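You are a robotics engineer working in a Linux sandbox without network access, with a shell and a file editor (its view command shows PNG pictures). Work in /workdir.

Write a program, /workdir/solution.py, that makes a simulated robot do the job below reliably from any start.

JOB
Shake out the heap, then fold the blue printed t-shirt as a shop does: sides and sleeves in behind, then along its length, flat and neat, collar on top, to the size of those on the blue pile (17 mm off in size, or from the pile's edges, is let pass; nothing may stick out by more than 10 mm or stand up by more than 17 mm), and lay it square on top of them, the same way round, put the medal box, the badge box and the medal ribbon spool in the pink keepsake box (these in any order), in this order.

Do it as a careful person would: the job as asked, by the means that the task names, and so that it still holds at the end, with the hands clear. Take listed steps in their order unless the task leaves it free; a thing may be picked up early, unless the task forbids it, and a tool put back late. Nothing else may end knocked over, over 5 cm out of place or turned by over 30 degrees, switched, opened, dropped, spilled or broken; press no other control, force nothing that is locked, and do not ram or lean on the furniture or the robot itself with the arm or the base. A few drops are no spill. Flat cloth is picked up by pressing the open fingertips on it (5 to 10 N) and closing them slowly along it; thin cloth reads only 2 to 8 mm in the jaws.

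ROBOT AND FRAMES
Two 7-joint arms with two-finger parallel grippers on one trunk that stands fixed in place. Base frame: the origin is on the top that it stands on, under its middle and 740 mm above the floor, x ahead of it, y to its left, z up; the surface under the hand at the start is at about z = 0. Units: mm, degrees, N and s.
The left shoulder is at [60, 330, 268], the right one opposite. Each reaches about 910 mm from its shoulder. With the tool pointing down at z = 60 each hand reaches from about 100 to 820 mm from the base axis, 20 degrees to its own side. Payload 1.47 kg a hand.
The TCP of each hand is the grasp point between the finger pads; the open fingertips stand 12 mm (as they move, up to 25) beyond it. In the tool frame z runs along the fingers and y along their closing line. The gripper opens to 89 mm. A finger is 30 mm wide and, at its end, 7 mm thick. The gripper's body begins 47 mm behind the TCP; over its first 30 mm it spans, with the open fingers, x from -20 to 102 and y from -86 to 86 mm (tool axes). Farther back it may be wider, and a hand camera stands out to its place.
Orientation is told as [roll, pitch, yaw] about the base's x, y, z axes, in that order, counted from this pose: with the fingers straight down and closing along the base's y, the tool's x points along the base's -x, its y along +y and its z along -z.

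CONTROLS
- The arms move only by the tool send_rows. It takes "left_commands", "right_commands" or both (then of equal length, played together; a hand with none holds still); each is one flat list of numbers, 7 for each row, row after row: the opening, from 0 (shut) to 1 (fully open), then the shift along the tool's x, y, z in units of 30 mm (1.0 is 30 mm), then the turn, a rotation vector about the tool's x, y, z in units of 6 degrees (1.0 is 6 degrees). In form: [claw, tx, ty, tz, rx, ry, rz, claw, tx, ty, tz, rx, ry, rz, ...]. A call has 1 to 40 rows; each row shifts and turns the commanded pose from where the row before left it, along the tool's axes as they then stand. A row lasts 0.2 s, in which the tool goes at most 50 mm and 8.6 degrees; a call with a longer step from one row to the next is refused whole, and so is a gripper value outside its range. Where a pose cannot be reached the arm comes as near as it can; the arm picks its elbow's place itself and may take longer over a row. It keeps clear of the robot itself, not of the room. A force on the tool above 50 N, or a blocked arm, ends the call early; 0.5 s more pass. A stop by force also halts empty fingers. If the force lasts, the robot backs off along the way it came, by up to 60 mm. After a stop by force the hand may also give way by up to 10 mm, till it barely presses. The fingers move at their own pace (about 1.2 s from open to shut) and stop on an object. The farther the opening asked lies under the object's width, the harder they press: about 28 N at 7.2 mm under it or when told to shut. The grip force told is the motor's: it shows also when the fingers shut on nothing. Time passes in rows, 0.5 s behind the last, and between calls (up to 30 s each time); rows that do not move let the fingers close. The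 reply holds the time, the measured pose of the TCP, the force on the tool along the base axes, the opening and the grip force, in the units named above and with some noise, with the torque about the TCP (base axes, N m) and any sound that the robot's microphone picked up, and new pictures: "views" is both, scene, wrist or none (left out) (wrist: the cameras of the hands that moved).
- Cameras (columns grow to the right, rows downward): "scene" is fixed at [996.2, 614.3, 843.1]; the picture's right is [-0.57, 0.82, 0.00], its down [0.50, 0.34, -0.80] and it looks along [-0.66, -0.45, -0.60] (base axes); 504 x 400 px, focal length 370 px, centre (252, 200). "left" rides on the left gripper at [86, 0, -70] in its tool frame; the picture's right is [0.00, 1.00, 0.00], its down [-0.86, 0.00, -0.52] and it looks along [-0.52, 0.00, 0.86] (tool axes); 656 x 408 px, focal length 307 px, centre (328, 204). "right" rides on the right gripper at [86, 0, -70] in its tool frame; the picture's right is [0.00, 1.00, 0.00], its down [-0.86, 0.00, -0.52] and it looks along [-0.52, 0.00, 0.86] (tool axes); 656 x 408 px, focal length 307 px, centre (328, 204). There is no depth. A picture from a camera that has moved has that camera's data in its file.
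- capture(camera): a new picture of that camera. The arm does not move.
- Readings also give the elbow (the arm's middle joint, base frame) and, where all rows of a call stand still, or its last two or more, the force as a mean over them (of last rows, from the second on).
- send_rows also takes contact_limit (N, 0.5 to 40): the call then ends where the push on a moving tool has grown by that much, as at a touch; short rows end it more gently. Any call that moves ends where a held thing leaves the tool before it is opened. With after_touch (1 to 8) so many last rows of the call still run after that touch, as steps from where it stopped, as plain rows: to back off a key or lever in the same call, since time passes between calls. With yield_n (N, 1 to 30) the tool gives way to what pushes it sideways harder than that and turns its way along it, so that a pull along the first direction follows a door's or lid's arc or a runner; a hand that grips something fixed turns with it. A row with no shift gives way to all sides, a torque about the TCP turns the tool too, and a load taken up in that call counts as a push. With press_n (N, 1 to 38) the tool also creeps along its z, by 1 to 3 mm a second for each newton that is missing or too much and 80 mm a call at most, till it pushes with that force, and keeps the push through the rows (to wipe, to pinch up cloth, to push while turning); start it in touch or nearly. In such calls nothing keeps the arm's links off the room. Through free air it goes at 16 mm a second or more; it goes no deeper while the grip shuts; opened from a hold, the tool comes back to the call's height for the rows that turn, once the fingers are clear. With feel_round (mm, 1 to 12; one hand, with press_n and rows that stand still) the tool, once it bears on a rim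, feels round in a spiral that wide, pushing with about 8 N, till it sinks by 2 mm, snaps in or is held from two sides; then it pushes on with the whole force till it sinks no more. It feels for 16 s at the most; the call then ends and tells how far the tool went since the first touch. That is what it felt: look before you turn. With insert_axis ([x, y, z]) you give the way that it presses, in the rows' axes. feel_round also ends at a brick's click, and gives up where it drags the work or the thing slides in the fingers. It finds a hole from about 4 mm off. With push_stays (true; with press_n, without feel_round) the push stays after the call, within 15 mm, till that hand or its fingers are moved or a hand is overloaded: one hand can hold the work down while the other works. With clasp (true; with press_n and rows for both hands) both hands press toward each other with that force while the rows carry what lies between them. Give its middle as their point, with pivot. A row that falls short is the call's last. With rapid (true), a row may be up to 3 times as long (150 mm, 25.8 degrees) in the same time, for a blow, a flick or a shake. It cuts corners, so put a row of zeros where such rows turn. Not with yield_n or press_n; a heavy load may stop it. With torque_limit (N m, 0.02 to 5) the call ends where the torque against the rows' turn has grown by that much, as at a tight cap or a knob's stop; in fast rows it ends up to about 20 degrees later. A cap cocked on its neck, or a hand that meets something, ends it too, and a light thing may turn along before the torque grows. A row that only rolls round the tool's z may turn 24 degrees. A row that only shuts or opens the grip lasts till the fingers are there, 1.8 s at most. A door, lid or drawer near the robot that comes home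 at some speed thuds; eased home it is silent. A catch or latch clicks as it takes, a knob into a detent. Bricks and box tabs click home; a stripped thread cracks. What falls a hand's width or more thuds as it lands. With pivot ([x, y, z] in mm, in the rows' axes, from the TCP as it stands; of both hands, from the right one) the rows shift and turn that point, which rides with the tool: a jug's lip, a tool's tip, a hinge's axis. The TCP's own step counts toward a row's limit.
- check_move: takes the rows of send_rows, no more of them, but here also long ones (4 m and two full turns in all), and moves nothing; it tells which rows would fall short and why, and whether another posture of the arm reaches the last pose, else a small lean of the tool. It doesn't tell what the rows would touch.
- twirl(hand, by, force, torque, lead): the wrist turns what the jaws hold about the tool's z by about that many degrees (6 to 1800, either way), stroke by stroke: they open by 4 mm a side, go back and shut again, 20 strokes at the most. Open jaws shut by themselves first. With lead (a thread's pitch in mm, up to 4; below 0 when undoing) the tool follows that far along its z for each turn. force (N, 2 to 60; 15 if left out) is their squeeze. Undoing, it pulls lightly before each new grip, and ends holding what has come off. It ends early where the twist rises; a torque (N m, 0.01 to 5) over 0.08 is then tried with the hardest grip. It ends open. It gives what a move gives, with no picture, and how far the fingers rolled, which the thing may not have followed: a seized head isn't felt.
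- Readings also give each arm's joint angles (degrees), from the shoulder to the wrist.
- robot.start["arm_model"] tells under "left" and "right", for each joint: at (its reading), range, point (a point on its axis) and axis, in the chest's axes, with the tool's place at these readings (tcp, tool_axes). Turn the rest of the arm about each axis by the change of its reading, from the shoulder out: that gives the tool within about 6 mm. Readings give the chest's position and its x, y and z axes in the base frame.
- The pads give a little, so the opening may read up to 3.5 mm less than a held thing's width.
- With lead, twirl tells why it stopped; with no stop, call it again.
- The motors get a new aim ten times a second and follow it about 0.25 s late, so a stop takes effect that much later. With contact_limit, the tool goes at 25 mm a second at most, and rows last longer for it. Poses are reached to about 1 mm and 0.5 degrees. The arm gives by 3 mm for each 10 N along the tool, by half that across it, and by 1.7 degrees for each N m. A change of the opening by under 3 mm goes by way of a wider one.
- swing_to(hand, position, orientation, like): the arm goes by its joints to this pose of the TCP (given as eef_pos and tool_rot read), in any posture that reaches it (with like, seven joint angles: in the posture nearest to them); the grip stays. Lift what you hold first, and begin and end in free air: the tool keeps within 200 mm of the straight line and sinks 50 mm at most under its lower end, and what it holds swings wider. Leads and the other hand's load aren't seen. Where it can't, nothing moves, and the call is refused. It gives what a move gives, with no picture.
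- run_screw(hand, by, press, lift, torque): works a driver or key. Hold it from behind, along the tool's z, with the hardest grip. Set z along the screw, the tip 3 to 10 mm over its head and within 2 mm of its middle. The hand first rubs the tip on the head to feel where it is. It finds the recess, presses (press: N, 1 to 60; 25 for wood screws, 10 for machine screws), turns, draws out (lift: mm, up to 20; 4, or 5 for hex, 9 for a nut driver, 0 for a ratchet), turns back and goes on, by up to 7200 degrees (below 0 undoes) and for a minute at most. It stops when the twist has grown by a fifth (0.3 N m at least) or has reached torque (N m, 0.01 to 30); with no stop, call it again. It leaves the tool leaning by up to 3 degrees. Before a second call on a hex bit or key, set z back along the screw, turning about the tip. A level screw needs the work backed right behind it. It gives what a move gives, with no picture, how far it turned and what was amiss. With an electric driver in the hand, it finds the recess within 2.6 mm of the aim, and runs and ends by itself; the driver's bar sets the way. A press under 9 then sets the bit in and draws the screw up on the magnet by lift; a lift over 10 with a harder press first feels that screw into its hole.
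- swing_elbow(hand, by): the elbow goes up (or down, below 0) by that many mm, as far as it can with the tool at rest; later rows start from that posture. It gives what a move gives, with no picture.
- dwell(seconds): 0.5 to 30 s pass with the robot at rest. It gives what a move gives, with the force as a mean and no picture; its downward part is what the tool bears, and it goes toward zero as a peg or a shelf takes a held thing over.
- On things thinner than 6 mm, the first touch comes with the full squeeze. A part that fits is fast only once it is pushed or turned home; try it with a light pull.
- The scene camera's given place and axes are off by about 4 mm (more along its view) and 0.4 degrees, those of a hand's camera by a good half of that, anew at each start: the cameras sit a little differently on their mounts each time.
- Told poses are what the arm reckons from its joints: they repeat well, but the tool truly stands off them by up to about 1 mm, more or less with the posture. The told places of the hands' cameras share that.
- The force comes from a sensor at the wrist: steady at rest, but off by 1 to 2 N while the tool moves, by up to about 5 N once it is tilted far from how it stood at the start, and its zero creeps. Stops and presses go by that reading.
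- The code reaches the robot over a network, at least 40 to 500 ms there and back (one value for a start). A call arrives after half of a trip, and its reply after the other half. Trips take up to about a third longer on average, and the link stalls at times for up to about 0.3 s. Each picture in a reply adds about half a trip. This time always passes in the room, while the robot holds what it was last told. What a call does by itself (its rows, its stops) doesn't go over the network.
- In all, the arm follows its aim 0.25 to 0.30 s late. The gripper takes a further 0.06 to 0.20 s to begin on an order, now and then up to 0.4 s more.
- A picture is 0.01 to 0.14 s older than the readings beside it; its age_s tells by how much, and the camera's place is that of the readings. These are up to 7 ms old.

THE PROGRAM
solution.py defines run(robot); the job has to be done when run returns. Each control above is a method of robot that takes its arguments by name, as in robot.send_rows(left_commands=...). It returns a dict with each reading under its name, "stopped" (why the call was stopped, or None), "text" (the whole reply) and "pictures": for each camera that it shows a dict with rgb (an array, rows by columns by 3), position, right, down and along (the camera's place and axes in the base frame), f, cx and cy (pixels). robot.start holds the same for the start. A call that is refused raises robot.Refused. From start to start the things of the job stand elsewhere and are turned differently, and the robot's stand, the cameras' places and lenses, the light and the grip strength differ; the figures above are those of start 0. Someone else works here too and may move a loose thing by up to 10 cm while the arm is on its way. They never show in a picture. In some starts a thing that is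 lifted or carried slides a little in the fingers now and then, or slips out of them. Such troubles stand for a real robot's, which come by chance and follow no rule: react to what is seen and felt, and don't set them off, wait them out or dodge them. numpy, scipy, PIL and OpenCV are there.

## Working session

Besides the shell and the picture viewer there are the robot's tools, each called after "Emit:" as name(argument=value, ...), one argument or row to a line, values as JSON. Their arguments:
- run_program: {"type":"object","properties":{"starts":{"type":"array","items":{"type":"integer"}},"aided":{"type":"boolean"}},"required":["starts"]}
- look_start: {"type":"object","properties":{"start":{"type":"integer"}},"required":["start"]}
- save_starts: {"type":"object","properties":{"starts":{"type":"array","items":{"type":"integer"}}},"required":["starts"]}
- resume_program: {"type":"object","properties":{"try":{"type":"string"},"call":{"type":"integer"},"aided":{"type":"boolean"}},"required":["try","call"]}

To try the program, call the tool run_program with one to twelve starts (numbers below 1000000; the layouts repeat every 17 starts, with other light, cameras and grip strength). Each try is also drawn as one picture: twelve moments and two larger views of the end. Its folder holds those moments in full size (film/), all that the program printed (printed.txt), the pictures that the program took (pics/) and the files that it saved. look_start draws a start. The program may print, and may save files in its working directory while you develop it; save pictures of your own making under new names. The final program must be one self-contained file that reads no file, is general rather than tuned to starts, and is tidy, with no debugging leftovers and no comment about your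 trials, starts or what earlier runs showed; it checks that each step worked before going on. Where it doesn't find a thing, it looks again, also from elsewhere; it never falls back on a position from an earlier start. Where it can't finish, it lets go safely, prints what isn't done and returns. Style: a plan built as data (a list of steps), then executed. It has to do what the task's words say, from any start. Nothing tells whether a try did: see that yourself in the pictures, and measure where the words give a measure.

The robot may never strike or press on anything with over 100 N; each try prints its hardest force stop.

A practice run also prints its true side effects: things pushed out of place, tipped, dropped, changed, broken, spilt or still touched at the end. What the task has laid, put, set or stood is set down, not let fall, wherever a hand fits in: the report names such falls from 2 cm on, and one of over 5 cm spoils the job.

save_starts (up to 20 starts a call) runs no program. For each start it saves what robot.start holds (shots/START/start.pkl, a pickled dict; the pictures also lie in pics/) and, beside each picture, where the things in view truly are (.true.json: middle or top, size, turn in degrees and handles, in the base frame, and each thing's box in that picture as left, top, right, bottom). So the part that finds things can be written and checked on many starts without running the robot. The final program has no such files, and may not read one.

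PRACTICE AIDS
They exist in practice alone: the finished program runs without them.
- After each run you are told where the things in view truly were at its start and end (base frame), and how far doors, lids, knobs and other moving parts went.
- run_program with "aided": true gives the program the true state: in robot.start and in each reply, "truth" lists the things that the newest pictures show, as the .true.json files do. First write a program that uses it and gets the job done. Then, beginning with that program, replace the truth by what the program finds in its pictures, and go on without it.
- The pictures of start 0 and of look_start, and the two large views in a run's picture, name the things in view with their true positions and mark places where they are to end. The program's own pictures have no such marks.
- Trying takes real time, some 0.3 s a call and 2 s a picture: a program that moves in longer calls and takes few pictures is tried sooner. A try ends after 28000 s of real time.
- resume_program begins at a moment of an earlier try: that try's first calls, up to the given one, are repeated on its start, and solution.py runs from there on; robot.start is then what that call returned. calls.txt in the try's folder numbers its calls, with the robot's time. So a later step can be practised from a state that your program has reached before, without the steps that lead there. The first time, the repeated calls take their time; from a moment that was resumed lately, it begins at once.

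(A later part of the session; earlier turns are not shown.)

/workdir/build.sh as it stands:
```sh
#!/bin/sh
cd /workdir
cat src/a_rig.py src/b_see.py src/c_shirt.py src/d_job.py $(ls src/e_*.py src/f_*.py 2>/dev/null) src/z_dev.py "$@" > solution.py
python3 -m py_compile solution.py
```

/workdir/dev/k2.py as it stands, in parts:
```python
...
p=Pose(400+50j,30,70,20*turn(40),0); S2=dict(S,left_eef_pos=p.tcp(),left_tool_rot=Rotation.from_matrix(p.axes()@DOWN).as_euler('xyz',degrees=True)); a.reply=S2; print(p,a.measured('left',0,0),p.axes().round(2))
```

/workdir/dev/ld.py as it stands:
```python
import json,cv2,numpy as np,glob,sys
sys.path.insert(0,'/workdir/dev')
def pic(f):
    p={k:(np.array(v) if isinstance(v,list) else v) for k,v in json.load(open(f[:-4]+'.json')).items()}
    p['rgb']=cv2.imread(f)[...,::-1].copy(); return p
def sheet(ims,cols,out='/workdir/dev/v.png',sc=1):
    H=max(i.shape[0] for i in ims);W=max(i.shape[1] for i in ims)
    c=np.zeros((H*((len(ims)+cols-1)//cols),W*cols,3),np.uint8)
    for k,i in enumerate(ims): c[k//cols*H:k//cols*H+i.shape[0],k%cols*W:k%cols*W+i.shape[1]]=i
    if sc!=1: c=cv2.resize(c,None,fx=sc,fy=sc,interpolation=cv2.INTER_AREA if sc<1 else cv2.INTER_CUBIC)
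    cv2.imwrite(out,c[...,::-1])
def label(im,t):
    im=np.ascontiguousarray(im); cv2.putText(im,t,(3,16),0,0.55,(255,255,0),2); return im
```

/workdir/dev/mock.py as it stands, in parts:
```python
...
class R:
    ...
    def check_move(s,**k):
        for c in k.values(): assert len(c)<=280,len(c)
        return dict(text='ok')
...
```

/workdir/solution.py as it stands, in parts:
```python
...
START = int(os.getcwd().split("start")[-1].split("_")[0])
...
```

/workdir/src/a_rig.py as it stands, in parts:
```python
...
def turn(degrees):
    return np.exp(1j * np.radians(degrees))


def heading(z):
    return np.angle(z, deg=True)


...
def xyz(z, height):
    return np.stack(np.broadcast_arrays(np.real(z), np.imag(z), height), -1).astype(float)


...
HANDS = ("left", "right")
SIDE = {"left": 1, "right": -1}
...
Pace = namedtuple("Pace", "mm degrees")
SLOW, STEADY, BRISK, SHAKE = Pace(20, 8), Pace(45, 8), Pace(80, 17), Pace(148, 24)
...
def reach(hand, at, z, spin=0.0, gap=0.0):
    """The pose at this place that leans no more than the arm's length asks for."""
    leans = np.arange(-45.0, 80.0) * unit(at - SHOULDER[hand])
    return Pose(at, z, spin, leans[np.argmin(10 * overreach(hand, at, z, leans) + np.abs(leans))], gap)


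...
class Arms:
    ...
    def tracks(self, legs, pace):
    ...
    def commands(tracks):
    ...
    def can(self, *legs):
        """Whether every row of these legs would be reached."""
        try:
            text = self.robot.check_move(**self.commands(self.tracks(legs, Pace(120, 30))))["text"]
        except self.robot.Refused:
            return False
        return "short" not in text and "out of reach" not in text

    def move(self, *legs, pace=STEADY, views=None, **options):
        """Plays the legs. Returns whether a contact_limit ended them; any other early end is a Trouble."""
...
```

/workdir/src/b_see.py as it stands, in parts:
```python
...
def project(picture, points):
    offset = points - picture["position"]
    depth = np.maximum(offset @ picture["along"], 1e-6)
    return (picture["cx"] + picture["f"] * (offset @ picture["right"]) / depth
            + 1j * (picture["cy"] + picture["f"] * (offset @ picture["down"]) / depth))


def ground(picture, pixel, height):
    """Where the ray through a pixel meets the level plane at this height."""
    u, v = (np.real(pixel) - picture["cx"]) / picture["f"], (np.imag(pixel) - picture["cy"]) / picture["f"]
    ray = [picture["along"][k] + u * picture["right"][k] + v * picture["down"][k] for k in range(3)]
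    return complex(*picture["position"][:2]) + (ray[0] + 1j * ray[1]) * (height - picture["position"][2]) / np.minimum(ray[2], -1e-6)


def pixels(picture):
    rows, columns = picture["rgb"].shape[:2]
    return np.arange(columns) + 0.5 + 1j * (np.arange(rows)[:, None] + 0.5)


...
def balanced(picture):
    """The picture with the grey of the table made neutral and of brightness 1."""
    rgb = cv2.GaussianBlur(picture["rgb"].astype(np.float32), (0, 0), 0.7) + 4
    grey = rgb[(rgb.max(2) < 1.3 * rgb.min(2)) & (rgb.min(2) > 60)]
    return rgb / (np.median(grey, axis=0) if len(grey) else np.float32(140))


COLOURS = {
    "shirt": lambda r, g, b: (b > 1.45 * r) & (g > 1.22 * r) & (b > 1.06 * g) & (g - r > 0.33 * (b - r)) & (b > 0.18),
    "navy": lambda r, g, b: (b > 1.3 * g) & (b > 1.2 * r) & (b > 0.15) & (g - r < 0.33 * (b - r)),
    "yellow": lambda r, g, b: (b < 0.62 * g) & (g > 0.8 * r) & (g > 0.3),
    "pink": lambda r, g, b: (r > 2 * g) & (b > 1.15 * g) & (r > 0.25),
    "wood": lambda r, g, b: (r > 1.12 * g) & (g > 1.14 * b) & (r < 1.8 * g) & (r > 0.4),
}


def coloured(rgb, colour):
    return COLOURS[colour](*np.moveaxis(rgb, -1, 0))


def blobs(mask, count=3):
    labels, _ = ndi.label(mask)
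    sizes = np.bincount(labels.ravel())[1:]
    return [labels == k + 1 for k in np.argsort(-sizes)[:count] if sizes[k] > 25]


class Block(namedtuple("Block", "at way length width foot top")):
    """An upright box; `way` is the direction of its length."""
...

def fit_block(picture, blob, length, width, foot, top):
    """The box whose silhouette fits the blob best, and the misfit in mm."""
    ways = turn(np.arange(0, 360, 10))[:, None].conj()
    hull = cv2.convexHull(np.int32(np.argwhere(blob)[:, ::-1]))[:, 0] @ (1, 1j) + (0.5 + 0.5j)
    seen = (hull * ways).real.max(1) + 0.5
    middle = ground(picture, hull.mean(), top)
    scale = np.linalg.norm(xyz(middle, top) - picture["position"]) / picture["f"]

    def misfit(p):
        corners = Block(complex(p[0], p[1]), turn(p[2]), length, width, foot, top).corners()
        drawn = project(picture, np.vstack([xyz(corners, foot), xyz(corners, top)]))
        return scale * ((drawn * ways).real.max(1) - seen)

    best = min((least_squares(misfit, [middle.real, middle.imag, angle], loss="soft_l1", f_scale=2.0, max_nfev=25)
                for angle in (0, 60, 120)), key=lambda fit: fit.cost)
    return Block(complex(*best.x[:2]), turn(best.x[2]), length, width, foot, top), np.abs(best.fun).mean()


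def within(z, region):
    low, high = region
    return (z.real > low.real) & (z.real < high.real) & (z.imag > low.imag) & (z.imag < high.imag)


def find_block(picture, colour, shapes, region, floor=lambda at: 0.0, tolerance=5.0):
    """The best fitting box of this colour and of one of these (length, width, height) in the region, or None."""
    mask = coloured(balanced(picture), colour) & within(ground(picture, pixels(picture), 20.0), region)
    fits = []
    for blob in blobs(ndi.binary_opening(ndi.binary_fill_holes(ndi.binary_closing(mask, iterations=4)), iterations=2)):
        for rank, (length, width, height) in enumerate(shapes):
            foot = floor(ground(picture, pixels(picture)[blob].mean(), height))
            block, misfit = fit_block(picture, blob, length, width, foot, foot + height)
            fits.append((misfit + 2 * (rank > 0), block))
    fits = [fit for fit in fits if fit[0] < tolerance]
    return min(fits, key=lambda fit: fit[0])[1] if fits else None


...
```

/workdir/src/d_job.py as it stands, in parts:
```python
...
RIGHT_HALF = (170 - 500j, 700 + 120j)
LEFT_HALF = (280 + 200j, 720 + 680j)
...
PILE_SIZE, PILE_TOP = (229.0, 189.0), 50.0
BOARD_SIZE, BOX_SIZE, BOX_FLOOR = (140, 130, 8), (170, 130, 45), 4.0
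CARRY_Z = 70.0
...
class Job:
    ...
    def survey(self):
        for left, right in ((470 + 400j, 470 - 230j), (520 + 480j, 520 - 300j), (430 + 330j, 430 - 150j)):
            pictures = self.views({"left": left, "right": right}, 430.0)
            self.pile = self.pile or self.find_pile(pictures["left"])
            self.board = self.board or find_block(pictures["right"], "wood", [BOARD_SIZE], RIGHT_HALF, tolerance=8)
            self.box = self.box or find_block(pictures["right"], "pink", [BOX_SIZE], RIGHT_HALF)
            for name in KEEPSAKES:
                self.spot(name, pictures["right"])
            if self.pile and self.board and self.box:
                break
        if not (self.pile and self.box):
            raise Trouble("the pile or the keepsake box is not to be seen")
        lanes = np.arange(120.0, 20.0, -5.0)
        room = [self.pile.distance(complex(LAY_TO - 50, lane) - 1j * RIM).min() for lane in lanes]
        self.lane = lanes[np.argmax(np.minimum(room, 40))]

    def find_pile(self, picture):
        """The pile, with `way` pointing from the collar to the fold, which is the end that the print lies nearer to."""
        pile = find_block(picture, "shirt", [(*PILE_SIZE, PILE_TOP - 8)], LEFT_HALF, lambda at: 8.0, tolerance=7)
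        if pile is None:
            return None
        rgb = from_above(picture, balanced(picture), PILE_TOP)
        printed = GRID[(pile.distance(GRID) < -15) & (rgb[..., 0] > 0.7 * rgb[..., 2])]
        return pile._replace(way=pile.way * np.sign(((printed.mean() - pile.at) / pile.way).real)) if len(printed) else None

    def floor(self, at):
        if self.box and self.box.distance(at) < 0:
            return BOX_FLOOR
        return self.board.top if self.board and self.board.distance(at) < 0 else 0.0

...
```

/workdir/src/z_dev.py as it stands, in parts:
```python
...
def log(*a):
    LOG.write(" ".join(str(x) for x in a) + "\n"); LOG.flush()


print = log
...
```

View /workdir/dev/v.png

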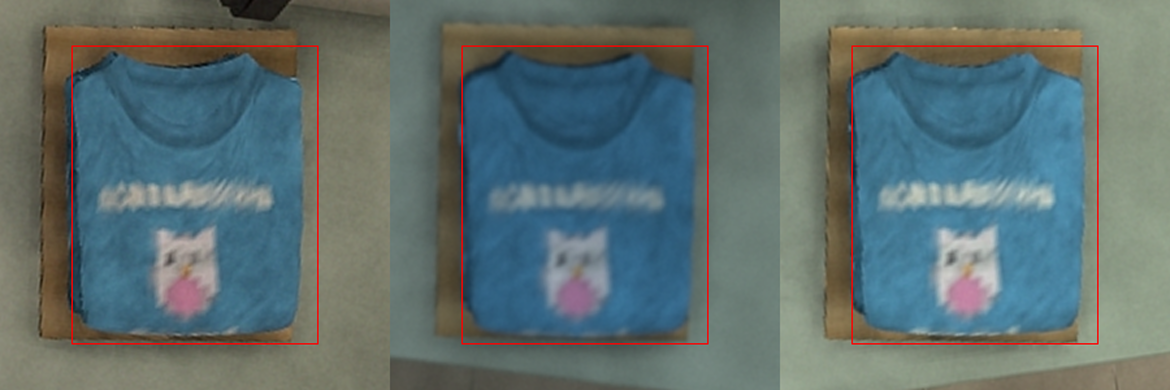

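```bash
cd /workdir; python3 - <<'EOF'
s=open('src/b_see.py').read()
a=s.index('def fit_block'); b=s.index('def within')
s=s[:a]+'''def fit_block(picture, blob, block, outline=None):
    """The block moved so that its silhouette fits the blob best, and the misfit in mm."""
    ways = turn(np.arange(0, 360, 10))[:, None].conj()
    hull = cv2.convexHull(np.int32(np.argwhere(blob)[:, ::-1]))[:, 0] @ (1, 1j) + (0.5 + 0.5j)
    seen = (hull * ways).real.max(1) + 0.5
    scale = np.linalg.norm(xyz(block.at, block.top) - picture["position"]) / picture["f"]
    own = block.corners() - block.at if outline is None else outline

    def misfit(p):
        corners = block.at + complex(p[0], p[1]) + turn(p[2]) * own
        drawn = project(picture, np.vstack([xyz(corners, block.foot), xyz(corners, block.top)]))
        return scale * ((drawn * ways).real.max(1) - seen)

    best = min((least_squares(misfit, [1, 1, angle], loss="soft_l1", f_scale=2.0, max_nfev=30)
                for angle in range(30, 180 if outline is None else 360, 60)), key=lambda fit: fit.cost)
    return block._replace(at=block.at + complex(*best.x[:2]), way=turn(best.x[2])), np.abs(best.fun).mean()


'''+s[b:]
s=s.replace('tolerance=5.0):','tolerance=5.0, outline=None):')
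s=s.replace('''            foot = floor(ground(picture, pixels(picture)[blob].mean(), height))
            block, misfit = fit_block(picture, blob, length, width, foot, foot + height)
''','''            at = ground(picture, pixels(picture)[blob].mean(), height)
            block, misfit = fit_block(picture, blob, Block(at, 1 + 0j, length, width, floor(at), floor(at) + height), outline)
''')
open('src/b_see.py','w').write(s)
s=open('src/d_job.py').read()
s=s.replace('''[(*PILE_SIZE, PILE_TOP - 8)], LEFT_HALF, lambda at: 8.0, tolerance=7)''','''[(*PILE_SIZE, 28)], LEFT_HALF, lambda at: 15.0, outline=PILE_OUTLINE)''')
s=s.replace('''BOARD_SIZE, BOX''','''PILE_OUTLINE = np.array([z for half in (-110 + 53j, -90 + 88j, 94 + 87j, 107 + 76j) for z in (half, np.conj(half))])
BOARD_SIZE, BOX''',1)
open('src/d_job.py','w').write(s)
EOF
cat > dev/t.py <<'EOF'
import sys,pickle,json,time,glob
exec(''.join(open('/workdir/src/'+f).read() for f in ('a_rig.py','b_see.py','c_shirt.py','d_job.py')))
from ld import *
for run in sorted(glob.glob('/workdir/runs/00[57]_*')):
    i=int(run.split('start')[1]); L=pic(f'{run}/pics/001_left.png')
    T=[t for c in ('scene','left') for t in json.load(open(f'/workdir/shots/{i}/pics/000_{c}.true.json'))['things'] if t['name'].startswith('folded') and t['centre'][2]>28]
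    m=coloured(balanced(L),'shirt')&within(ground(L,pixels(L),20.),LEFT_HALF); b=Job.find_pile(None,L)
    if T and b: T=T[0]; print(i,np.round(b.at-complex(*T['centre'][:2])),round(heading(b.way)+90-T['yaw']),round(fit_block(L,blobs(ndi.binary_fill_holes(m))[0],b,PILE_OUTLINE)[1],1),end=' | ')
    else: print(i,bool(T),bool(b),end=' | ')
EOF
cd dev; python3 t.py; python3 k2.py | grep -c NONE; cd ..; ./build.sh dev/e5.py;  python3 dev/mock.py 0 38 runs/005_start0/pics/001; cut -c1-150 /tmp/runs/mock_start0/log.txt | (head -20; echo; tail -6)
```

```text
0 (-1-5j) 0 2.1 | 13 (1+2j) 0 1.4 | 14 (1-1j) -1 1.5 | 3 (-0+1j) 0 2.4 | 5 (5-4j) 0 3.2 | 7 (-1-2j) 1 2.2 | 8 (3+1j) 0 1.3 | 0 (-1-5j) 0 2.1 | 1 (-3-4j) 0 1.7 | 11 (-0-2j) 1 2.4 | 13 (1+1j) 0 1.3 | 14 (1-1j) -1 1.5 | 15 False True | 3 (-0+1j) 0 2.4 | 4 (-0-4j) -1 1.9 | 4
ok, robot time 77.8
Wed Dec 23 13:34:49 2026
  #1 survey:520 t3 w0 |l [460,400,453] F[0,0,0] g88.8 e-15 |r [460,-230,453] F[0,0,0] g88.8 e38 
  #2 survey:520 t4 w1 |l [510,480,453] F[0,0,0] g88.8 e-15 |r [510,-300,453] F[0,0,0] g88.8 e38 
  #3 survey:520 t5 w1 |l [420,330,453] F[0,0,0] g88.8 e-15 |r [420,-150,453] F[0,0,0] g88.8 e38 
ERR folded blue t-shirt1 [-1,-5] ang 0 at [495,468] tilt 0 way 8
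ERR keepsake board False True
ERR pink keepsake box [2,-2] ang 1 at [611,-265] tilt 0 way 78
lane 110.0
ERR medal box [3,-5] ang 0 at [359,-203] tilt 0 way 160
ERR badge box [4,-4] ang -3 at [384,-134] tilt 0 way 157
ERR medal ribbon spool [4,-4] ang 20 at [445,-194] tilt 0 way 0
  #4 take:601 t7 w2 |r [359,-203,125] F[0,0,0] g88.8 e38 
  #5 take:610 t8 w2 |r [359,-203,57] F[0,0,0] g63.85617977528089 e38 
  #6 take:611 t9 w2 |r [359,-203,30] F[0,0,0] g63.85617977528089 e38 
  #7 take:613 t10 w2 |r [359,-203,36] F[0,0,0] g38.0 e38 
  #8 set_down:624 t12 w2 |r [310,-410,52] F[0,0,0] g38.0 e38 
  #9 set_down:628 t14 w2 |r [310,-410,27] F[0,0,0] g38.0 e38 
  #10 set_down:630 t17 w2 |r [310,-410,135] F[0,0,0] g88.8 e38 
ERR medal box [3,-5] ang 0 at [359,-203] tilt 0 way 160
  #11 take:601 t19 w2 |r [384,-134,125] F[0,0,0] g88.8 e38 
```

```bash
cd /workdir; cat > dev/t.py <<'EOF'
import sys,pickle,json,time,glob
exec(''.join(open('/workdir/src/'+f).read() for f in ('a_rig.py','b_see.py','c_shirt.py','d_job.py')))
from ld import *
ims=[]
for run in sorted(glob.glob('/workdir/runs/00[57]_*')):
    p=pic(f'{run}/pics/001_right.png'); B=balanced(p)
    b=find_block(p,'wood',[BOARD_SIZE],RIGHT_HALF,tolerance=8); print(run[-10:],b is not None,end=' ')
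    if b is None:
        o=np.clip(B*120,0,255).astype(np.uint8); o[coloured(B,'wood')&within(ground(p,pixels(p),20.),RIGHT_HALF)]=(255,128,0); ims.append(o[30:300,280:620])
sheet(ims[:4],4)
EOF
cd dev; python3 t.py
```

```text
005_start0 False 05_start13 False 05_start14 True 005_start3 True 005_start5 False Traceback (most recent call last):
  File "/workdir/dev/t.py", line 6, in <module>
    p=pic(f'{run}/pics/001_right.png'); B=balanced(p)
  File "/workdir/dev/ld.py", line 4, in pic
    p={k:(np.array(v) if isinstance(v,list) else v) for k,v in json.load(open(f[:-4]+'.json')).items()}
                                                                         ~~~~^^^^^^^^^^^^^^^^
FileNotFoundError: [Errno 2] No such file or directory: '/workdir/runs/005_start7/pics/001_right.json'
```

View /workdir/dev/v.png

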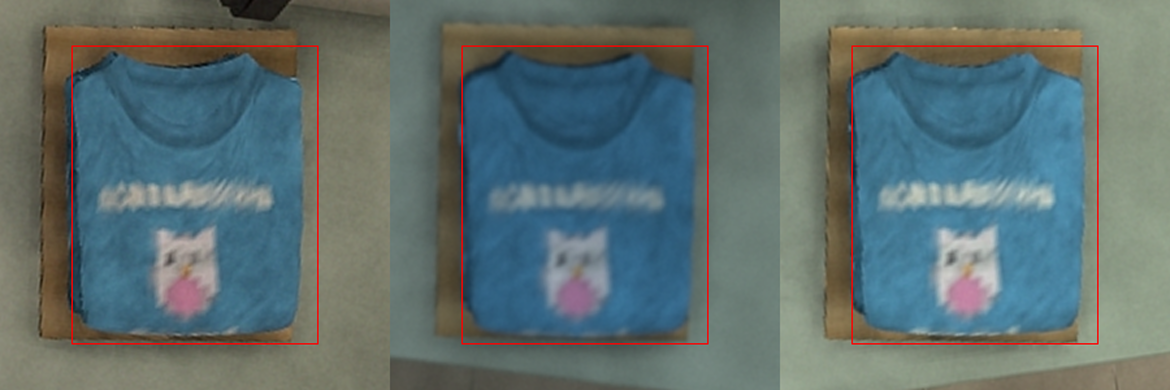

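```bash
cd /workdir; python3 - <<'EOF'
s=open('src/b_see.py').read()
s=s.replace('''& (r < 1.8 * g) & (r > 0.4),
''','''& (r < 1.8 * g) & (r > 0.4),
    "laden wood": lambda *rgb: COLOURS["wood"](*rgb) | COLOURS["navy"](*rgb) | COLOURS["yellow"](*rgb),
''')
open('src/b_see.py','w').write(s)
s=open('src/d_job.py').read()
s=s.replace('"wood", [BOARD_SIZE]','"laden wood", [BOARD_SIZE]')
open('src/d_job.py','w').write(s)
EOF
cd dev; sed -i "s/00\[57\]_\*/007_*/; s/p,'wood',\[/p,'laden wood',[/; s/^sheet/if ims: sheet/" t.py; python3 t.py; cd ..; ./build.sh dev/e5.py
```

```text
007_start0 True 007_start1 True 07_start11 True 07_start13 True 07_start14 True 07_start15 True 007_start3 True 007_start4 True 
```

Emit:
run_program(
  starts=[0,1,9,10],
  aided=true,
)

```text
start 0: the program ran to its end; ended at 130 s after 59 calls; force stops 0; side effects: none; picture: runs/008_start0/film.png
truly, at the start (base frame, mm): blue printed t-shirt middle [487.0, 106.0, 37.0], its own corners (two of the hem, then the upper outer ends) [[480.0, 64.0, 1.0], [461.0, 114.0, 2.0], [485.0, 208.0, 1.0], [546.0, 67.0, 1.0]], the middle of its top edge [469.0, 148.0, 41.0], 19% lying open; medal box middle [356.0, -198.0, 19.0], turned 70.0 degrees; keepsake box top [609.0, -263.0, 4.0], turned -13.0 degrees; badge box middle [380.0, -130.0, 20.0], turned 70.0 degrees; medal ribbon spool middle [441.0, -190.0, 21.0], turned 70.0 degrees; folded blue t-shirt middle [496.0, 473.0, 39.0], turned 98.0 degrees; keepsake board middle [400.0, -175.0, 4.0], turned 70.0 degrees; folded blue t-shirt middle [494.0, 470.0, 18.0], turned 96.0 degrees; shirt board middle [493.0, 470.0, 4.0], turned 97.0 degrees; pink keepsake box middle [609.0, -263.0, 23.0], turned -13.0 degrees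; shirt tub middle [192.0, 557.0, 45.0], turned 90.0 degrees
truly, at the end (base frame, mm): blue printed t-shirt middle [487.0, 106.0, 37.0], its own corners (two of the hem, then the upper outer ends) [[480.0, 64.0, 1.0], [461.0, 114.0, 2.0], [485.0, 208.0, 1.0], [546.0, 67.0, 1.0]], the middle of its top edge [469.0, 148.0, 41.0], 19% lying open; medal box middle [614.0, -308.0, 15.0], turned 168.0 degrees; keepsake box top [610.0, -263.0, 4.0], turned -13.0 degrees; badge box middle [632.0, -227.0, 16.0], turned 168.0 degrees; medal ribbon spool middle [578.0, -261.0, 17.0], turned 59.0 degrees; pink keepsake box middle [610.0, -263.0, 23.0], turned -13.0 degrees; keepsake board middle [400.0, -175.0, 4.0], turned 70.0 degrees

start 1: the program ran to its end; ended at 116 s after 48 calls; force stops 0; side effects: none; picture: runs/008_start1/film.png
truly, at the start (base frame, mm): blue printed t-shirt middle [453.0, 123.0, 37.0], its own corners (two of the hem, then the upper outer ends) [[460.0, 166.0, 1.0], [479.0, 116.0, 2.0], [455.0, 21.0, 1.0], [394.0, 162.0, 1.0]], the middle of its top edge [471.0, 81.0, 39.0], 19% lying open; medal box middle [408.0, -236.0, 19.0], turned 114.0 degrees; keepsake box top [471.0, -391.0, 4.0], turned 87.0 degrees; badge box middle [378.0, -170.0, 20.0], turned 114.0 degrees; medal ribbon spool middle [464.0, -171.0, 21.0], turned 114.0 degrees; keepsake board middle [424.0, -189.0, 4.0], turned 114.0 degrees; folded blue t-shirt middle [535.0, 414.0, 39.0], turned 82.0 degrees; folded blue t-shirt middle [532.0, 411.0, 18.0], turned 80.0 degrees; shirt board middle [531.0, 412.0, 4.0], turned 81.0 degrees
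truly, at the end (base frame, mm): blue printed t-shirt middle [453.0, 123.0, 37.0], its own corners (two of the hem, then the upper outer ends) [[460.0, 166.0, 1.0], [479.0, 116.0, 2.0], [455.0, 21.0, 1.0], [394.0, 162.0, 1.0]], the middle of its top edge [471.0, 81.0, 39.0], 19% lying open; medal box middle [429.0, -402.0, 15.0], turned 88.0 degrees; keepsake box top [471.0, -391.0, 4.0], turned 87.0 degrees; badge box middle [514.0, -406.0, 16.0], turned 88.0 degrees; medal ribbon spool middle [471.0, -355.0, 17.0], turned -158.0 degrees; pink keepsake box middle [471.0, -391.0, 23.0], turned 87.0 degrees; keepsake board middle [424.0, -189.0, 4.0], turned 114.0 degrees

start 9: the program ran to its end; ended at 117 s after 52 calls; force stops 0; side effects: none; picture: runs/008_start9/film.png
truly, at the start (base frame, mm): blue printed t-shirt middle [487.0, 106.0, 37.0], its own corners (two of the hem, then the upper outer ends) [[480.0, 64.0, 1.0], [461.0, 114.0, 2.0], [485.0, 208.0, 1.0], [546.0, 67.0, 1.0]], the middle of its top edge [469.0, 148.0, 41.0], 19% lying open; medal box middle [464.0, -120.0, 19.0], turned 38.0 degrees; keepsake box top [496.0, -318.0, 4.0], turned 97.0 degrees; badge box middle [520.0, -76.0, 20.0], turned 38.0 degrees; medal ribbon spool middle [541.0, -159.0, 21.0], turned 38.0 degrees; keepsake board middle [513.0, -125.0, 4.0], turned 38.0 degrees; pink keepsake box middle [496.0, -318.0, 23.0], turned 97.0 degrees; folded blue t-shirt middle [504.0, 452.0, 39.0], turned 64.0 degrees
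truly, at the end (base frame, mm): blue printed t-shirt middle [487.0, 106.0, 37.0], its own corners (two of the hem, then the upper outer ends) [[480.0, 64.0, 1.0], [461.0, 114.0, 2.0], [485.0, 208.0, 1.0], [546.0, 67.0, 1.0]], the middle of its top edge [469.0, 148.0, 41.0], 19% lying open; medal box middle [457.0, -336.0, 15.0], turned 97.0 degrees; keepsake box top [496.0, -318.0, 4.0], turned 97.0 degrees; badge box middle [540.0, -324.0, 16.0], turned 97.0 degrees; medal ribbon spool middle [492.0, -283.0, 17.0], turned -44.0 degrees; pink keepsake box middle [496.0, -318.0, 23.0], turned 97.0 degrees; keepsake board middle [513.0, -125.0, 4.0], turned 38.0 degrees

start 10: the program ran to its end; ended at 141 s after 54 calls; force stops 0; side effects: none; picture: runs/008_start10/film.png
truly, at the start (base frame, mm): blue printed t-shirt middle [475.0, 102.0, 33.0], its own corners (two of the hem, then the upper outer ends) [[555.0, 110.0, 2.0], [482.0, 93.0, 1.0], [429.0, 202.0, 1.0], [531.0, 32.0, 1.0]], the middle of its top edge [383.0, 126.0, 2.0], 20% lying open; medal box middle [496.0, -179.0, 19.0], turned 75.0 degrees; keepsake box top [585.0, -384.0, 4.0], turned 102.0 degrees; badge box middle [515.0, -109.0, 20.0], turned 75.0 degrees; medal ribbon spool middle [581.0, -165.0, 21.0], turned 75.0 degrees; folded blue t-shirt middle [495.0, 401.0, 39.0], turned 82.0 degrees; folded blue t-shirt middle [492.0, 398.0, 18.0], turned 81.0 degrees; shirt board middle [491.0, 399.0, 4.0], turned 81.0 degrees; keepsake board middle [538.0, -153.0, 4.0], turned 75.0 degrees
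truly, at the end (base frame, mm): blue printed t-shirt middle [475.0, 102.0, 33.0], its own corners (two of the hem, then the upper outer ends) [[555.0, 110.0, 2.0], [482.0, 93.0, 1.0], [429.0, 202.0, 1.0], [531.0, 32.0, 1.0]], the middle of its top edge [383.0, 126.0, 2.0], 20% lying open; medal box middle [547.0, -405.0, 15.0], turned 102.0 degrees; keepsake box top [586.0, -384.0, 4.0], turned 102.0 degrees; badge box middle [627.0, -388.0, 16.0], turned -168.0 degrees; medal ribbon spool middle [578.0, -354.0, 17.0], turned -3.0 degrees; pink keepsake box middle [586.0, -384.0, 23.0], turned 102.0 degrees; keepsake board middle [538.0, -153.0, 4.0], turned 75.0 degrees
truly, parts that move: yellow gift box left side turns from 90 (shut) to 0 (open) degrees: 0 at the start, 0 to 0 on the way, 0 at the end
```

```bash
cd /workdir; grep -v "^  #" runs/008_start0/log.txt | cut -c1-420; for s in 1 9 10; do echo == $s; grep -v "^  #" runs/008_start$s/log.txt | cut -c1-110; done; sed -n 9,18p runs/008_start1/log.txt | cut -c1-260; grep -h "!!" runs/008_*/log.txt | cut -c1-250 | head -5
```

```text
Wed Dec 23 13:37:10 2026
ERR folded blue t-shirt1 [2,-3] ang 0 at [498,470] tilt 0 way 8
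ERR keepsake board True False
ERR pink keepsake box True False
lane 115.0
ERR medal box [4,-3] ang -1 at [360,-201] tilt 0 way 159
ERR badge box [4,-4] ang 2 at [384,-134] tilt 0 way 162
ERR medal ribbon spool [4,-4] ang 20 at [445,-194] tilt 0 way 0
ERR medal box [-1,-3] ang 0 at [310,-413] tilt 0 way 0
ERR badge box [-1,-3] ang 0 at [394,-413] tilt 0 way 0
ERR medal ribbon spool [1,-3] ang 19 at [470,-414] tilt 0 way 0
close124
every row is in reach 
close100
every row is in reach 
in250
every row is in reach 
in200
every row is in reach 
Lfar
every row is in reach 
Lfar2
every row is in reach 
Rfar
every row is in reach 
Rfar150
every row is in reach 
Lfar150
every row is in reach 
cross
every row is in reach 
far
left hand would fall short: row 8 (row 8: the arm is stretched; short by 32.0 mm and 2.0 degrees; no clear posture reaches the last pose from here) ['stopped', 'text', 'left hand would fall short', 'truth', 'pictures']
ERR medal box [1,-4] ang 0 at [615,-312] tilt 0 way 78
ERR badge box [0,-7] ang 0 at [632,-234] tilt 0 way 78
ERR medal ribbon spool [0,-2] ang 31 at [578,-263] tilt 0 way 0
END t 129.4 wall 183
== 1
Wed Dec 23 13:37:10 2026
ERR folded blue t-shirt1 [-1,-2] ang 1 at [534,412] tilt 0 way -7
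ERR keepsake board True False
ERR pink keepsake box True False
lane 95.0
ERR medal box [-2,-1] ang 0 at [406,-237] tilt 0 way 24
ERR badge box [-2,0] ang 1 at [376,-170] tilt 0 way 25
ERR medal ribbon spool [-1,-1] ang -24 at [463,-172] tilt 0 way 0
ERR medal box [-2,-1] ang 0 at [311,-411] tilt 0 way 0
ERR badge box [-2,-1] ang 0 at [622,-411] tilt 0 way -180
ERR medal ribbon spool [-2,-1] ang -24 at [330,-340] tilt 0 way 0
ERR medal box [-3,-1] ang 0 at [426,-403] tilt 0 way -2
ERR badge box [-5,0] ang 0 at [509,-406] tilt 0 way 178
ERR medal ribbon spool [-2,-2] ang 68 at [469,-357] tilt 0 way 0
END t 115.3 wall 167
== 9
Wed Dec 23 13:37:08 2026
ERR folded blue t-shirt1 [1,-2] ang 1 at [505,450] tilt 0 way -25
ERR keepsake board True False
ERR pink keepsake box True False
lane 115.0
ERR medal box [0,1] ang 1 at [464,-119] tilt 0 way 129
ERR badge box [1,2] ang 4 at [521,-74] tilt 0 way 132
ERR medal ribbon spool [0,1] ang 52 at [541,-158] tilt 0 way 0
ERR medal box [-1,0] ang 0 at [309,-410] tilt 0 way 180
ERR badge box [-1,0] ang 1 at [354,-350] tilt 0 way 1
ERR medal ribbon spool [0,0] ang 51 at [641,-410] tilt 0 way 0
ERR medal box [-2,0] ang 0 at [455,-336] tilt 0 way -173
ERR badge box [-5,-1] ang 0 at [535,-325] tilt 0 way -173
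ERR medal ribbon spool [1,-2] ang -46 at [493,-285] tilt 0 way 0
END t 117.3 wall 171
== 10
Wed Dec 23 13:37:10 2026
ERR folded blue t-shirt1 [0,-3] ang 1 at [495,398] tilt 0 way -7
ERR keepsake board True False
ERR pink keepsake box True False
lane 55.0
ERR medal box [-1,-3] ang -1 at [495,-182] tilt 0 way 164
ERR badge box [-1,-2] ang -1 at [514,-111] tilt 0 way 164
ERR medal ribbon spool [-1,-2] ang 15 at [580,-167] tilt 0 way 0
ERR medal box [-1,0] ang 0 at [312,-410] tilt 0 way -180
ERR badge box [-1,0] ang 0 at [395,-410] tilt 0 way -180
ERR medal ribbon spool [-2,0] ang 15 at [351,-351] tilt 0 way 0
ERR medal box [-2,-1] ang 0 at [545,-405] tilt 0 way -168
badge box: the badge box is not well in the jaws
ERR badge box [-5,-1] ang 0 at [622,-389] tilt 0 way 102
ERR medal ribbon spool [-2,-2] ang -87 at [576,-356] tilt 0 way 0
END t 140.9 wall 192
ERR medal ribbon spool [-1,-1] ang -24 at [463,-172] tilt 0 way 0
  #2 take:602 t6 w9 |r [406,-238,125] F[0,0,0] g88.8 e53 
  #3 take:611 t8 w10 |r [405,-237,66] F[-1,0,0] g64.0 e96 
  #4 take:612 t10 w12 |r [405,-237,38] F[0,0,0] g64.0 e120 
  #5 take:614 t12 w13 |r [405,-237,44] F[0,0,-1] g40.0 e113 
  #6 set_down:625 t14 w17 |r [310,-410,53] F[0,0,0] g40.0 e2 
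  #7 set_down:629 t17 w20 |r [310,-410,30] F[0,0,1] g40.0 e38 STOP stopped in row 9 (right hand): the force on the tool changed by as much as was asked; the commanded pose now lies on the row's line, as far along as t
  #8 set_down:631 t20 w25 |r [309,-409,135] F[0,0,0] g88.8 e-81 
ERR medal box [-2,-1] ang 0 at [311,-411] tilt 0 way 0
  #9 take:602 t22 w28 |r [376,-170,124] F[0,0,-1] g88.8 e45 
```

```bash
cd /workdir; grep -B9 -A12 "not well" runs/008_start10/log.txt | cut -c1-120
```

```text
  #29 set_down:625 t76 w108 |r [544,-405,56] F[0,0,0] g40.0 e204 
  #30 set_down:629 t79 w113 |r [545,-405,34] F[0,0,1] g40.0 e217 STOP stopped in row 9 (right hand): the force on the to
  #31 set_down:631 t82 w117 |r [545,-405,135] F[0,0,0] g88.9 e165 
ERR medal box [-2,-1] ang 0 at [545,-405] tilt 0 way -168
  #32 find_box:678 t85 w120 |r [545,-385,322] F[-1,1,2] g88.9 e31 
  #33 take:602 t87 w124 |r [395,-410,125] F[0,0,0] g88.9 e33 
  #34 take:611 t89 w126 |r [395,-411,59] F[0,0,0] g60.1 e88 
  #35 take:612 t91 w128 |r [395,-410,30] F[0,0,1] g60.1 e118 
  #36 take:614 t93 w130 |r [395,-410,36] F[0,0,0] g0.0 e110 
badge box: the badge box is not well in the jaws
  #37 release_keepsake:640 t95 w132 |r [395,-410,135] F[0,0,1] g16.1 e26 
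  #38 search:574 t98 w135 |r [429,-230,402] F[-1,1,2] g88.9 e-75 
  #39 take:602 t100 w138 |r [320,-418,124] F[0,0,0] g88.9 e-30 
  #40 take:611 t103 w141 |r [321,-415,59] F[0,0,0] g74.1 e27 
  #41 take:612 t105 w143 |r [321,-415,30] F[0,0,0] g74.1 e62 
  #42 take:614 t108 w146 |r [321,-415,36] F[0,0,0] g49.9 e54 
  #43 set_down:625 t112 w153 |r [627,-388,55] F[0,0,0] g49.9 e252 
  #44 set_down:629 t115 w158 |r [628,-388,34] F[0,0,1] g49.9 e261 STOP stopped in row 9 (right hand): the force on the t
  #45 set_down:631 t118 w163 |r [628,-388,135] F[-1,0,0] g88.9 e226 
ERR badge box [-5,-1] ang 0 at [622,-389] tilt 0 way 102
  #46 find_box:678 t120 w167 |r [545,-384,323] F[-1,1,2] g88.9 e35 
  #47 take:602 t122 w171 |r [351,-352,126] F[0,0,0] g88.9 e-19 
```

```bash
cd /workdir; cat > dev/e6.py <<'EOF'
@guarded
def run(robot):
    job = Job(robot); job.survey(); A = job.arms
    home = {h: reach(h, 400 + 80j + 200j * SIDE[h], 300, 0, 35) for h in HANDS}
    A.move(home, pace=BRISK)
    for tag, a, b, sa, sb in [("same", 600+80j, 600+79j, 90, -90), ("same-in", 400+80j, 400+79j, -90, 90), ("same-0", 400+80j, 400+79j, 0, 0), ("cross", 520-150j, 270+200j, 0, 0), ("crossR", 270-50j, 520+250j, 0, 0), ("alongx", 420+80j, 400+80j, 0, 180)]:
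        legs = [{"left": reach("left", a + 120j, 150, sa, 35), "right": reach("right", b - 120j, 150, sb, 35)}, {"left": reach("left", a, 150, sa, 35), "right": reach("right", b, 150, sb, 35)}]
        if tag == "alongx": legs[0] = {"left": reach("left", a + 150, 150, sa, 35), "right": reach("right", b - 150, 150, sb, 35)}
        log(tag, robot.r.check_move(**A.commands(A.tracks(legs, Pace(40, 30))))["text"][:330])
        try:
            A.move(legs[0], pace=BRISK); A.move(legs[1], pace=Pace(8, 8))
        except Trouble as e:
            log(e, [l for l in A.reply["text"].split("\n") if "reach" in l])
        A.move(home, pace=BRISK)
EOF
sed -i 's/return "short" not in text and "out of reach" not in text/return "every row is in reach" in text/' src/a_rig.py; ./build.sh dev/e6.py
```

```text
(no output)
```

Emit:
run_program(
  starts=[1],
)

```text
start 1: the program ran to its end; ended at 37 s after 18 calls; force stops 2, the hardest at 63 N; side effects: none; picture: runs/009_start1/film.png
truly, at the start (base frame, mm): blue printed t-shirt middle [453.0, 123.0, 37.0], its own corners (two of the hem, then the upper outer ends) [[460.0, 166.0, 1.0], [479.0, 116.0, 2.0], [455.0, 21.0, 1.0], [394.0, 162.0, 1.0]], the middle of its top edge [471.0, 81.0, 39.0], 19% lying open; medal box middle [408.0, -236.0, 19.0], turned 114.0 degrees; keepsake box top [471.0, -391.0, 4.0], turned 87.0 degrees; badge box middle [378.0, -170.0, 20.0], turned 114.0 degrees; medal ribbon spool middle [464.0, -171.0, 21.0], turned 114.0 degrees; keepsake board middle [424.0, -189.0, 4.0], turned 114.0 degrees; folded blue t-shirt middle [535.0, 414.0, 39.0], turned 82.0 degrees; folded blue t-shirt middle [532.0, 411.0, 18.0], turned 80.0 degrees; shirt board middle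 [531.0, 412.0, 4.0], turned 81.0 degrees
truly, at the end (base frame, mm): blue printed t-shirt middle [453.0, 123.0, 37.0], its own corners (two of the hem, then the upper outer ends) [[460.0, 166.0, 1.0], [479.0, 116.0, 2.0], [455.0, 21.0, 1.0], [394.0, 162.0, 1.0]], the middle of its top edge [471.0, 81.0, 39.0], 19% lying open; medal box middle [408.0, -236.0, 19.0], turned 114.0 degrees; keepsake box top [471.0, -391.0, 4.0], turned 87.0 degrees; badge box middle [378.0, -170.0, 20.0], turned 114.0 degrees; medal ribbon spool middle [464.0, -171.0, 21.0], turned 114.0 degrees; keepsake board middle [424.0, -189.0, 4.0], turned 114.0 degrees; folded blue t-shirt middle [535.0, 414.0, 39.0], turned 82.0 degrees; folded blue t-shirt middle [532.0, 411.0, 18.0], turned 80.0 degrees; shirt board middle [531.0, 412.0, 4.0], turned 81.0 degrees
```

```bash
cd /workdir; grep -v "run:[0-9]* t[0-9]* w[0-9]* |l \[400,280" runs/009_start1/log.txt | cut -c1-400
```

```text
Wed Dec 23 13:47:33 2026
  #1 survey:521 t3 w6 |l [460,401,453] F[0,0,0] g88.8 e-44 |r [460,-230,453] F[0,0,0] g88.8 e-26 
same left hand would fall short: row 10 (row 10: the arm would meet the other arm; short by 31.0 mm and 0.0 degrees; another posture of the arm reaches the last pose)
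right hand would fall short: row 10 (row 10: the arm would meet the other arm; short by 31.0 mm and 1.0 degrees; another posture of the arm reaches the last pose)
  #3 run:754 t9 w14 |l [599,201,176] F[0,0,0] g34.4 e201 |r [600,-41,176] F[0,0,0] g34.8 e235 
  #4 run:754 t12 w18 |l [602,134,174] F[0,0,0] g34.4 e215 |r [604,28,175] F[0,0,0] g34.8 e249 STOP stopped in row 12 (left hand): the arm was blocked (hand on the other arm); the commanded pose is now the measured one
stopped in row 12 (left hand): the arm was blocked (hand on the other arm); the commanded pose is now the measured one []
  #5 run:757 t15 w21 |l [400,278,326] F[0,0,0] g34.4 e-21 |r [400,-120,326] F[0,0,0] g34.8 e30 
same-in left hand would fall short: row 8 (row 8: the arm would meet the other arm; short by 31.0 mm and 0.0 degrees; another posture of the arm reaches the last pose)
right hand would fall short: row 8 (row 8: the arm would meet the other arm; short by 31.0 mm and 0.0 degrees; another posture of the arm reaches the last pose)
  #6 run:754 t17 w25 |l [400,200,176] F[0,0,0] g34.4 e35 |r [401,-41,174] F[0,0,0] g34.8 e98 
  #7 run:754 t19 w28 |l [405,174,173] F[-1,-1,0] g34.4 e42 |r [410,-21,170] F[-1,0,-1] g34.8 e100 STOP stopped in row 7 (left hand): the force on the tool passed its limit at 62 N (the readings are from after the stop) (hand on the other arm); the comma
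stopped in row 7 (left hand): the force on the tool passed its limit at 62 N (the readings are from after the stop) (hand on the other arm); the commanded pose is now the measured one []
  #8 run:757 t22 w30 |l [399,276,329] F[0,0,0] g34.4 e-22 |r [400,-114,330] F[0,0,0] g34.8 e36 
same-0 every row is in reach
  #9 run:754 t23 w33 |l [400,202,176] F[1,0,0] g34.4 e26 |r [400,-41,178] F[0,0,0] g34.8 e101 
  #10 run:754 t26 w36 |l [402,148,168] F[1,4,-1] g33.7 e51 |r [404,12,169] F[-1,-4,1] g34.4 e132 STOP stopped in row 11 (left hand): the arm was blocked (hand on the other arm); the commanded pose is now the measured one
stopped in row 11 (left hand): the arm was blocked (hand on the other arm); the commanded pose is now the measured one []
  #11 run:757 t28 w39 |l [400,276,327] F[0,-1,0] g34.4 e-22 |r [399,-116,327] F[0,0,0] g34.8 e30 
cross left hand would fall short: row 12 (row 12: the arm would meet the other arm; short by 11.0 mm and 0.0 degrees; no clear posture reaches the last pose from here; it does with the tool turned by [-30.0, 0.0, 0.0] degrees about the base axes)
right hand would fall short: row 12 (row 12: the arm would meet the other arm; short by 1
  #12 run:754 t30 w43 |l [519,-32,172] F[0,0,0] g34.4 e211 |r [269,82,174] F[0,0,0] g34.8 e97 
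  #13 run:754 t35 w49 |l [518,-122,173] F[0,-1,0] g34.4 e332 |r [269,172,174] F[0,0,0] g34.8 e154 STOP stopped in row 13 (left hand): the arm was blocked (arm near the other arm); the commanded pose is now the measured one
stopped in row 13 (left hand): the arm was blocked (arm near the other arm); the commanded pose is now the measured one []
  #14 run:757 t37 w51 |l [460,68,255] F[2,1,0] g34.4 e302 |r [300,74,257] F[-2,2,1] g34.8 e83 STOP stopped in row 5 (right hand): the force on the tool passed its limit at 63 N (the readings are from after the stop) (hand on the other arm); the comm
Traceback (most recent call last):
  File "solution.py", line 738, in run
    fn(SPY)
    ~~^^^^^
  File "solution.py", line 757, in run
    A.move(home, pace=BRISK)
    ~~~~~~^^^^^^^^^^^^^^^^^^
  File "solution.py", line 197, in move
    raise Trouble(stopped)
<run_path>.Trouble: stopped in row 5 (right hand): the force on the tool passed its limit at 63 N (the readings are from after the stop) (hand on the other arm); the commanded pose is now the measured one

END t 36.6 wall 50
```

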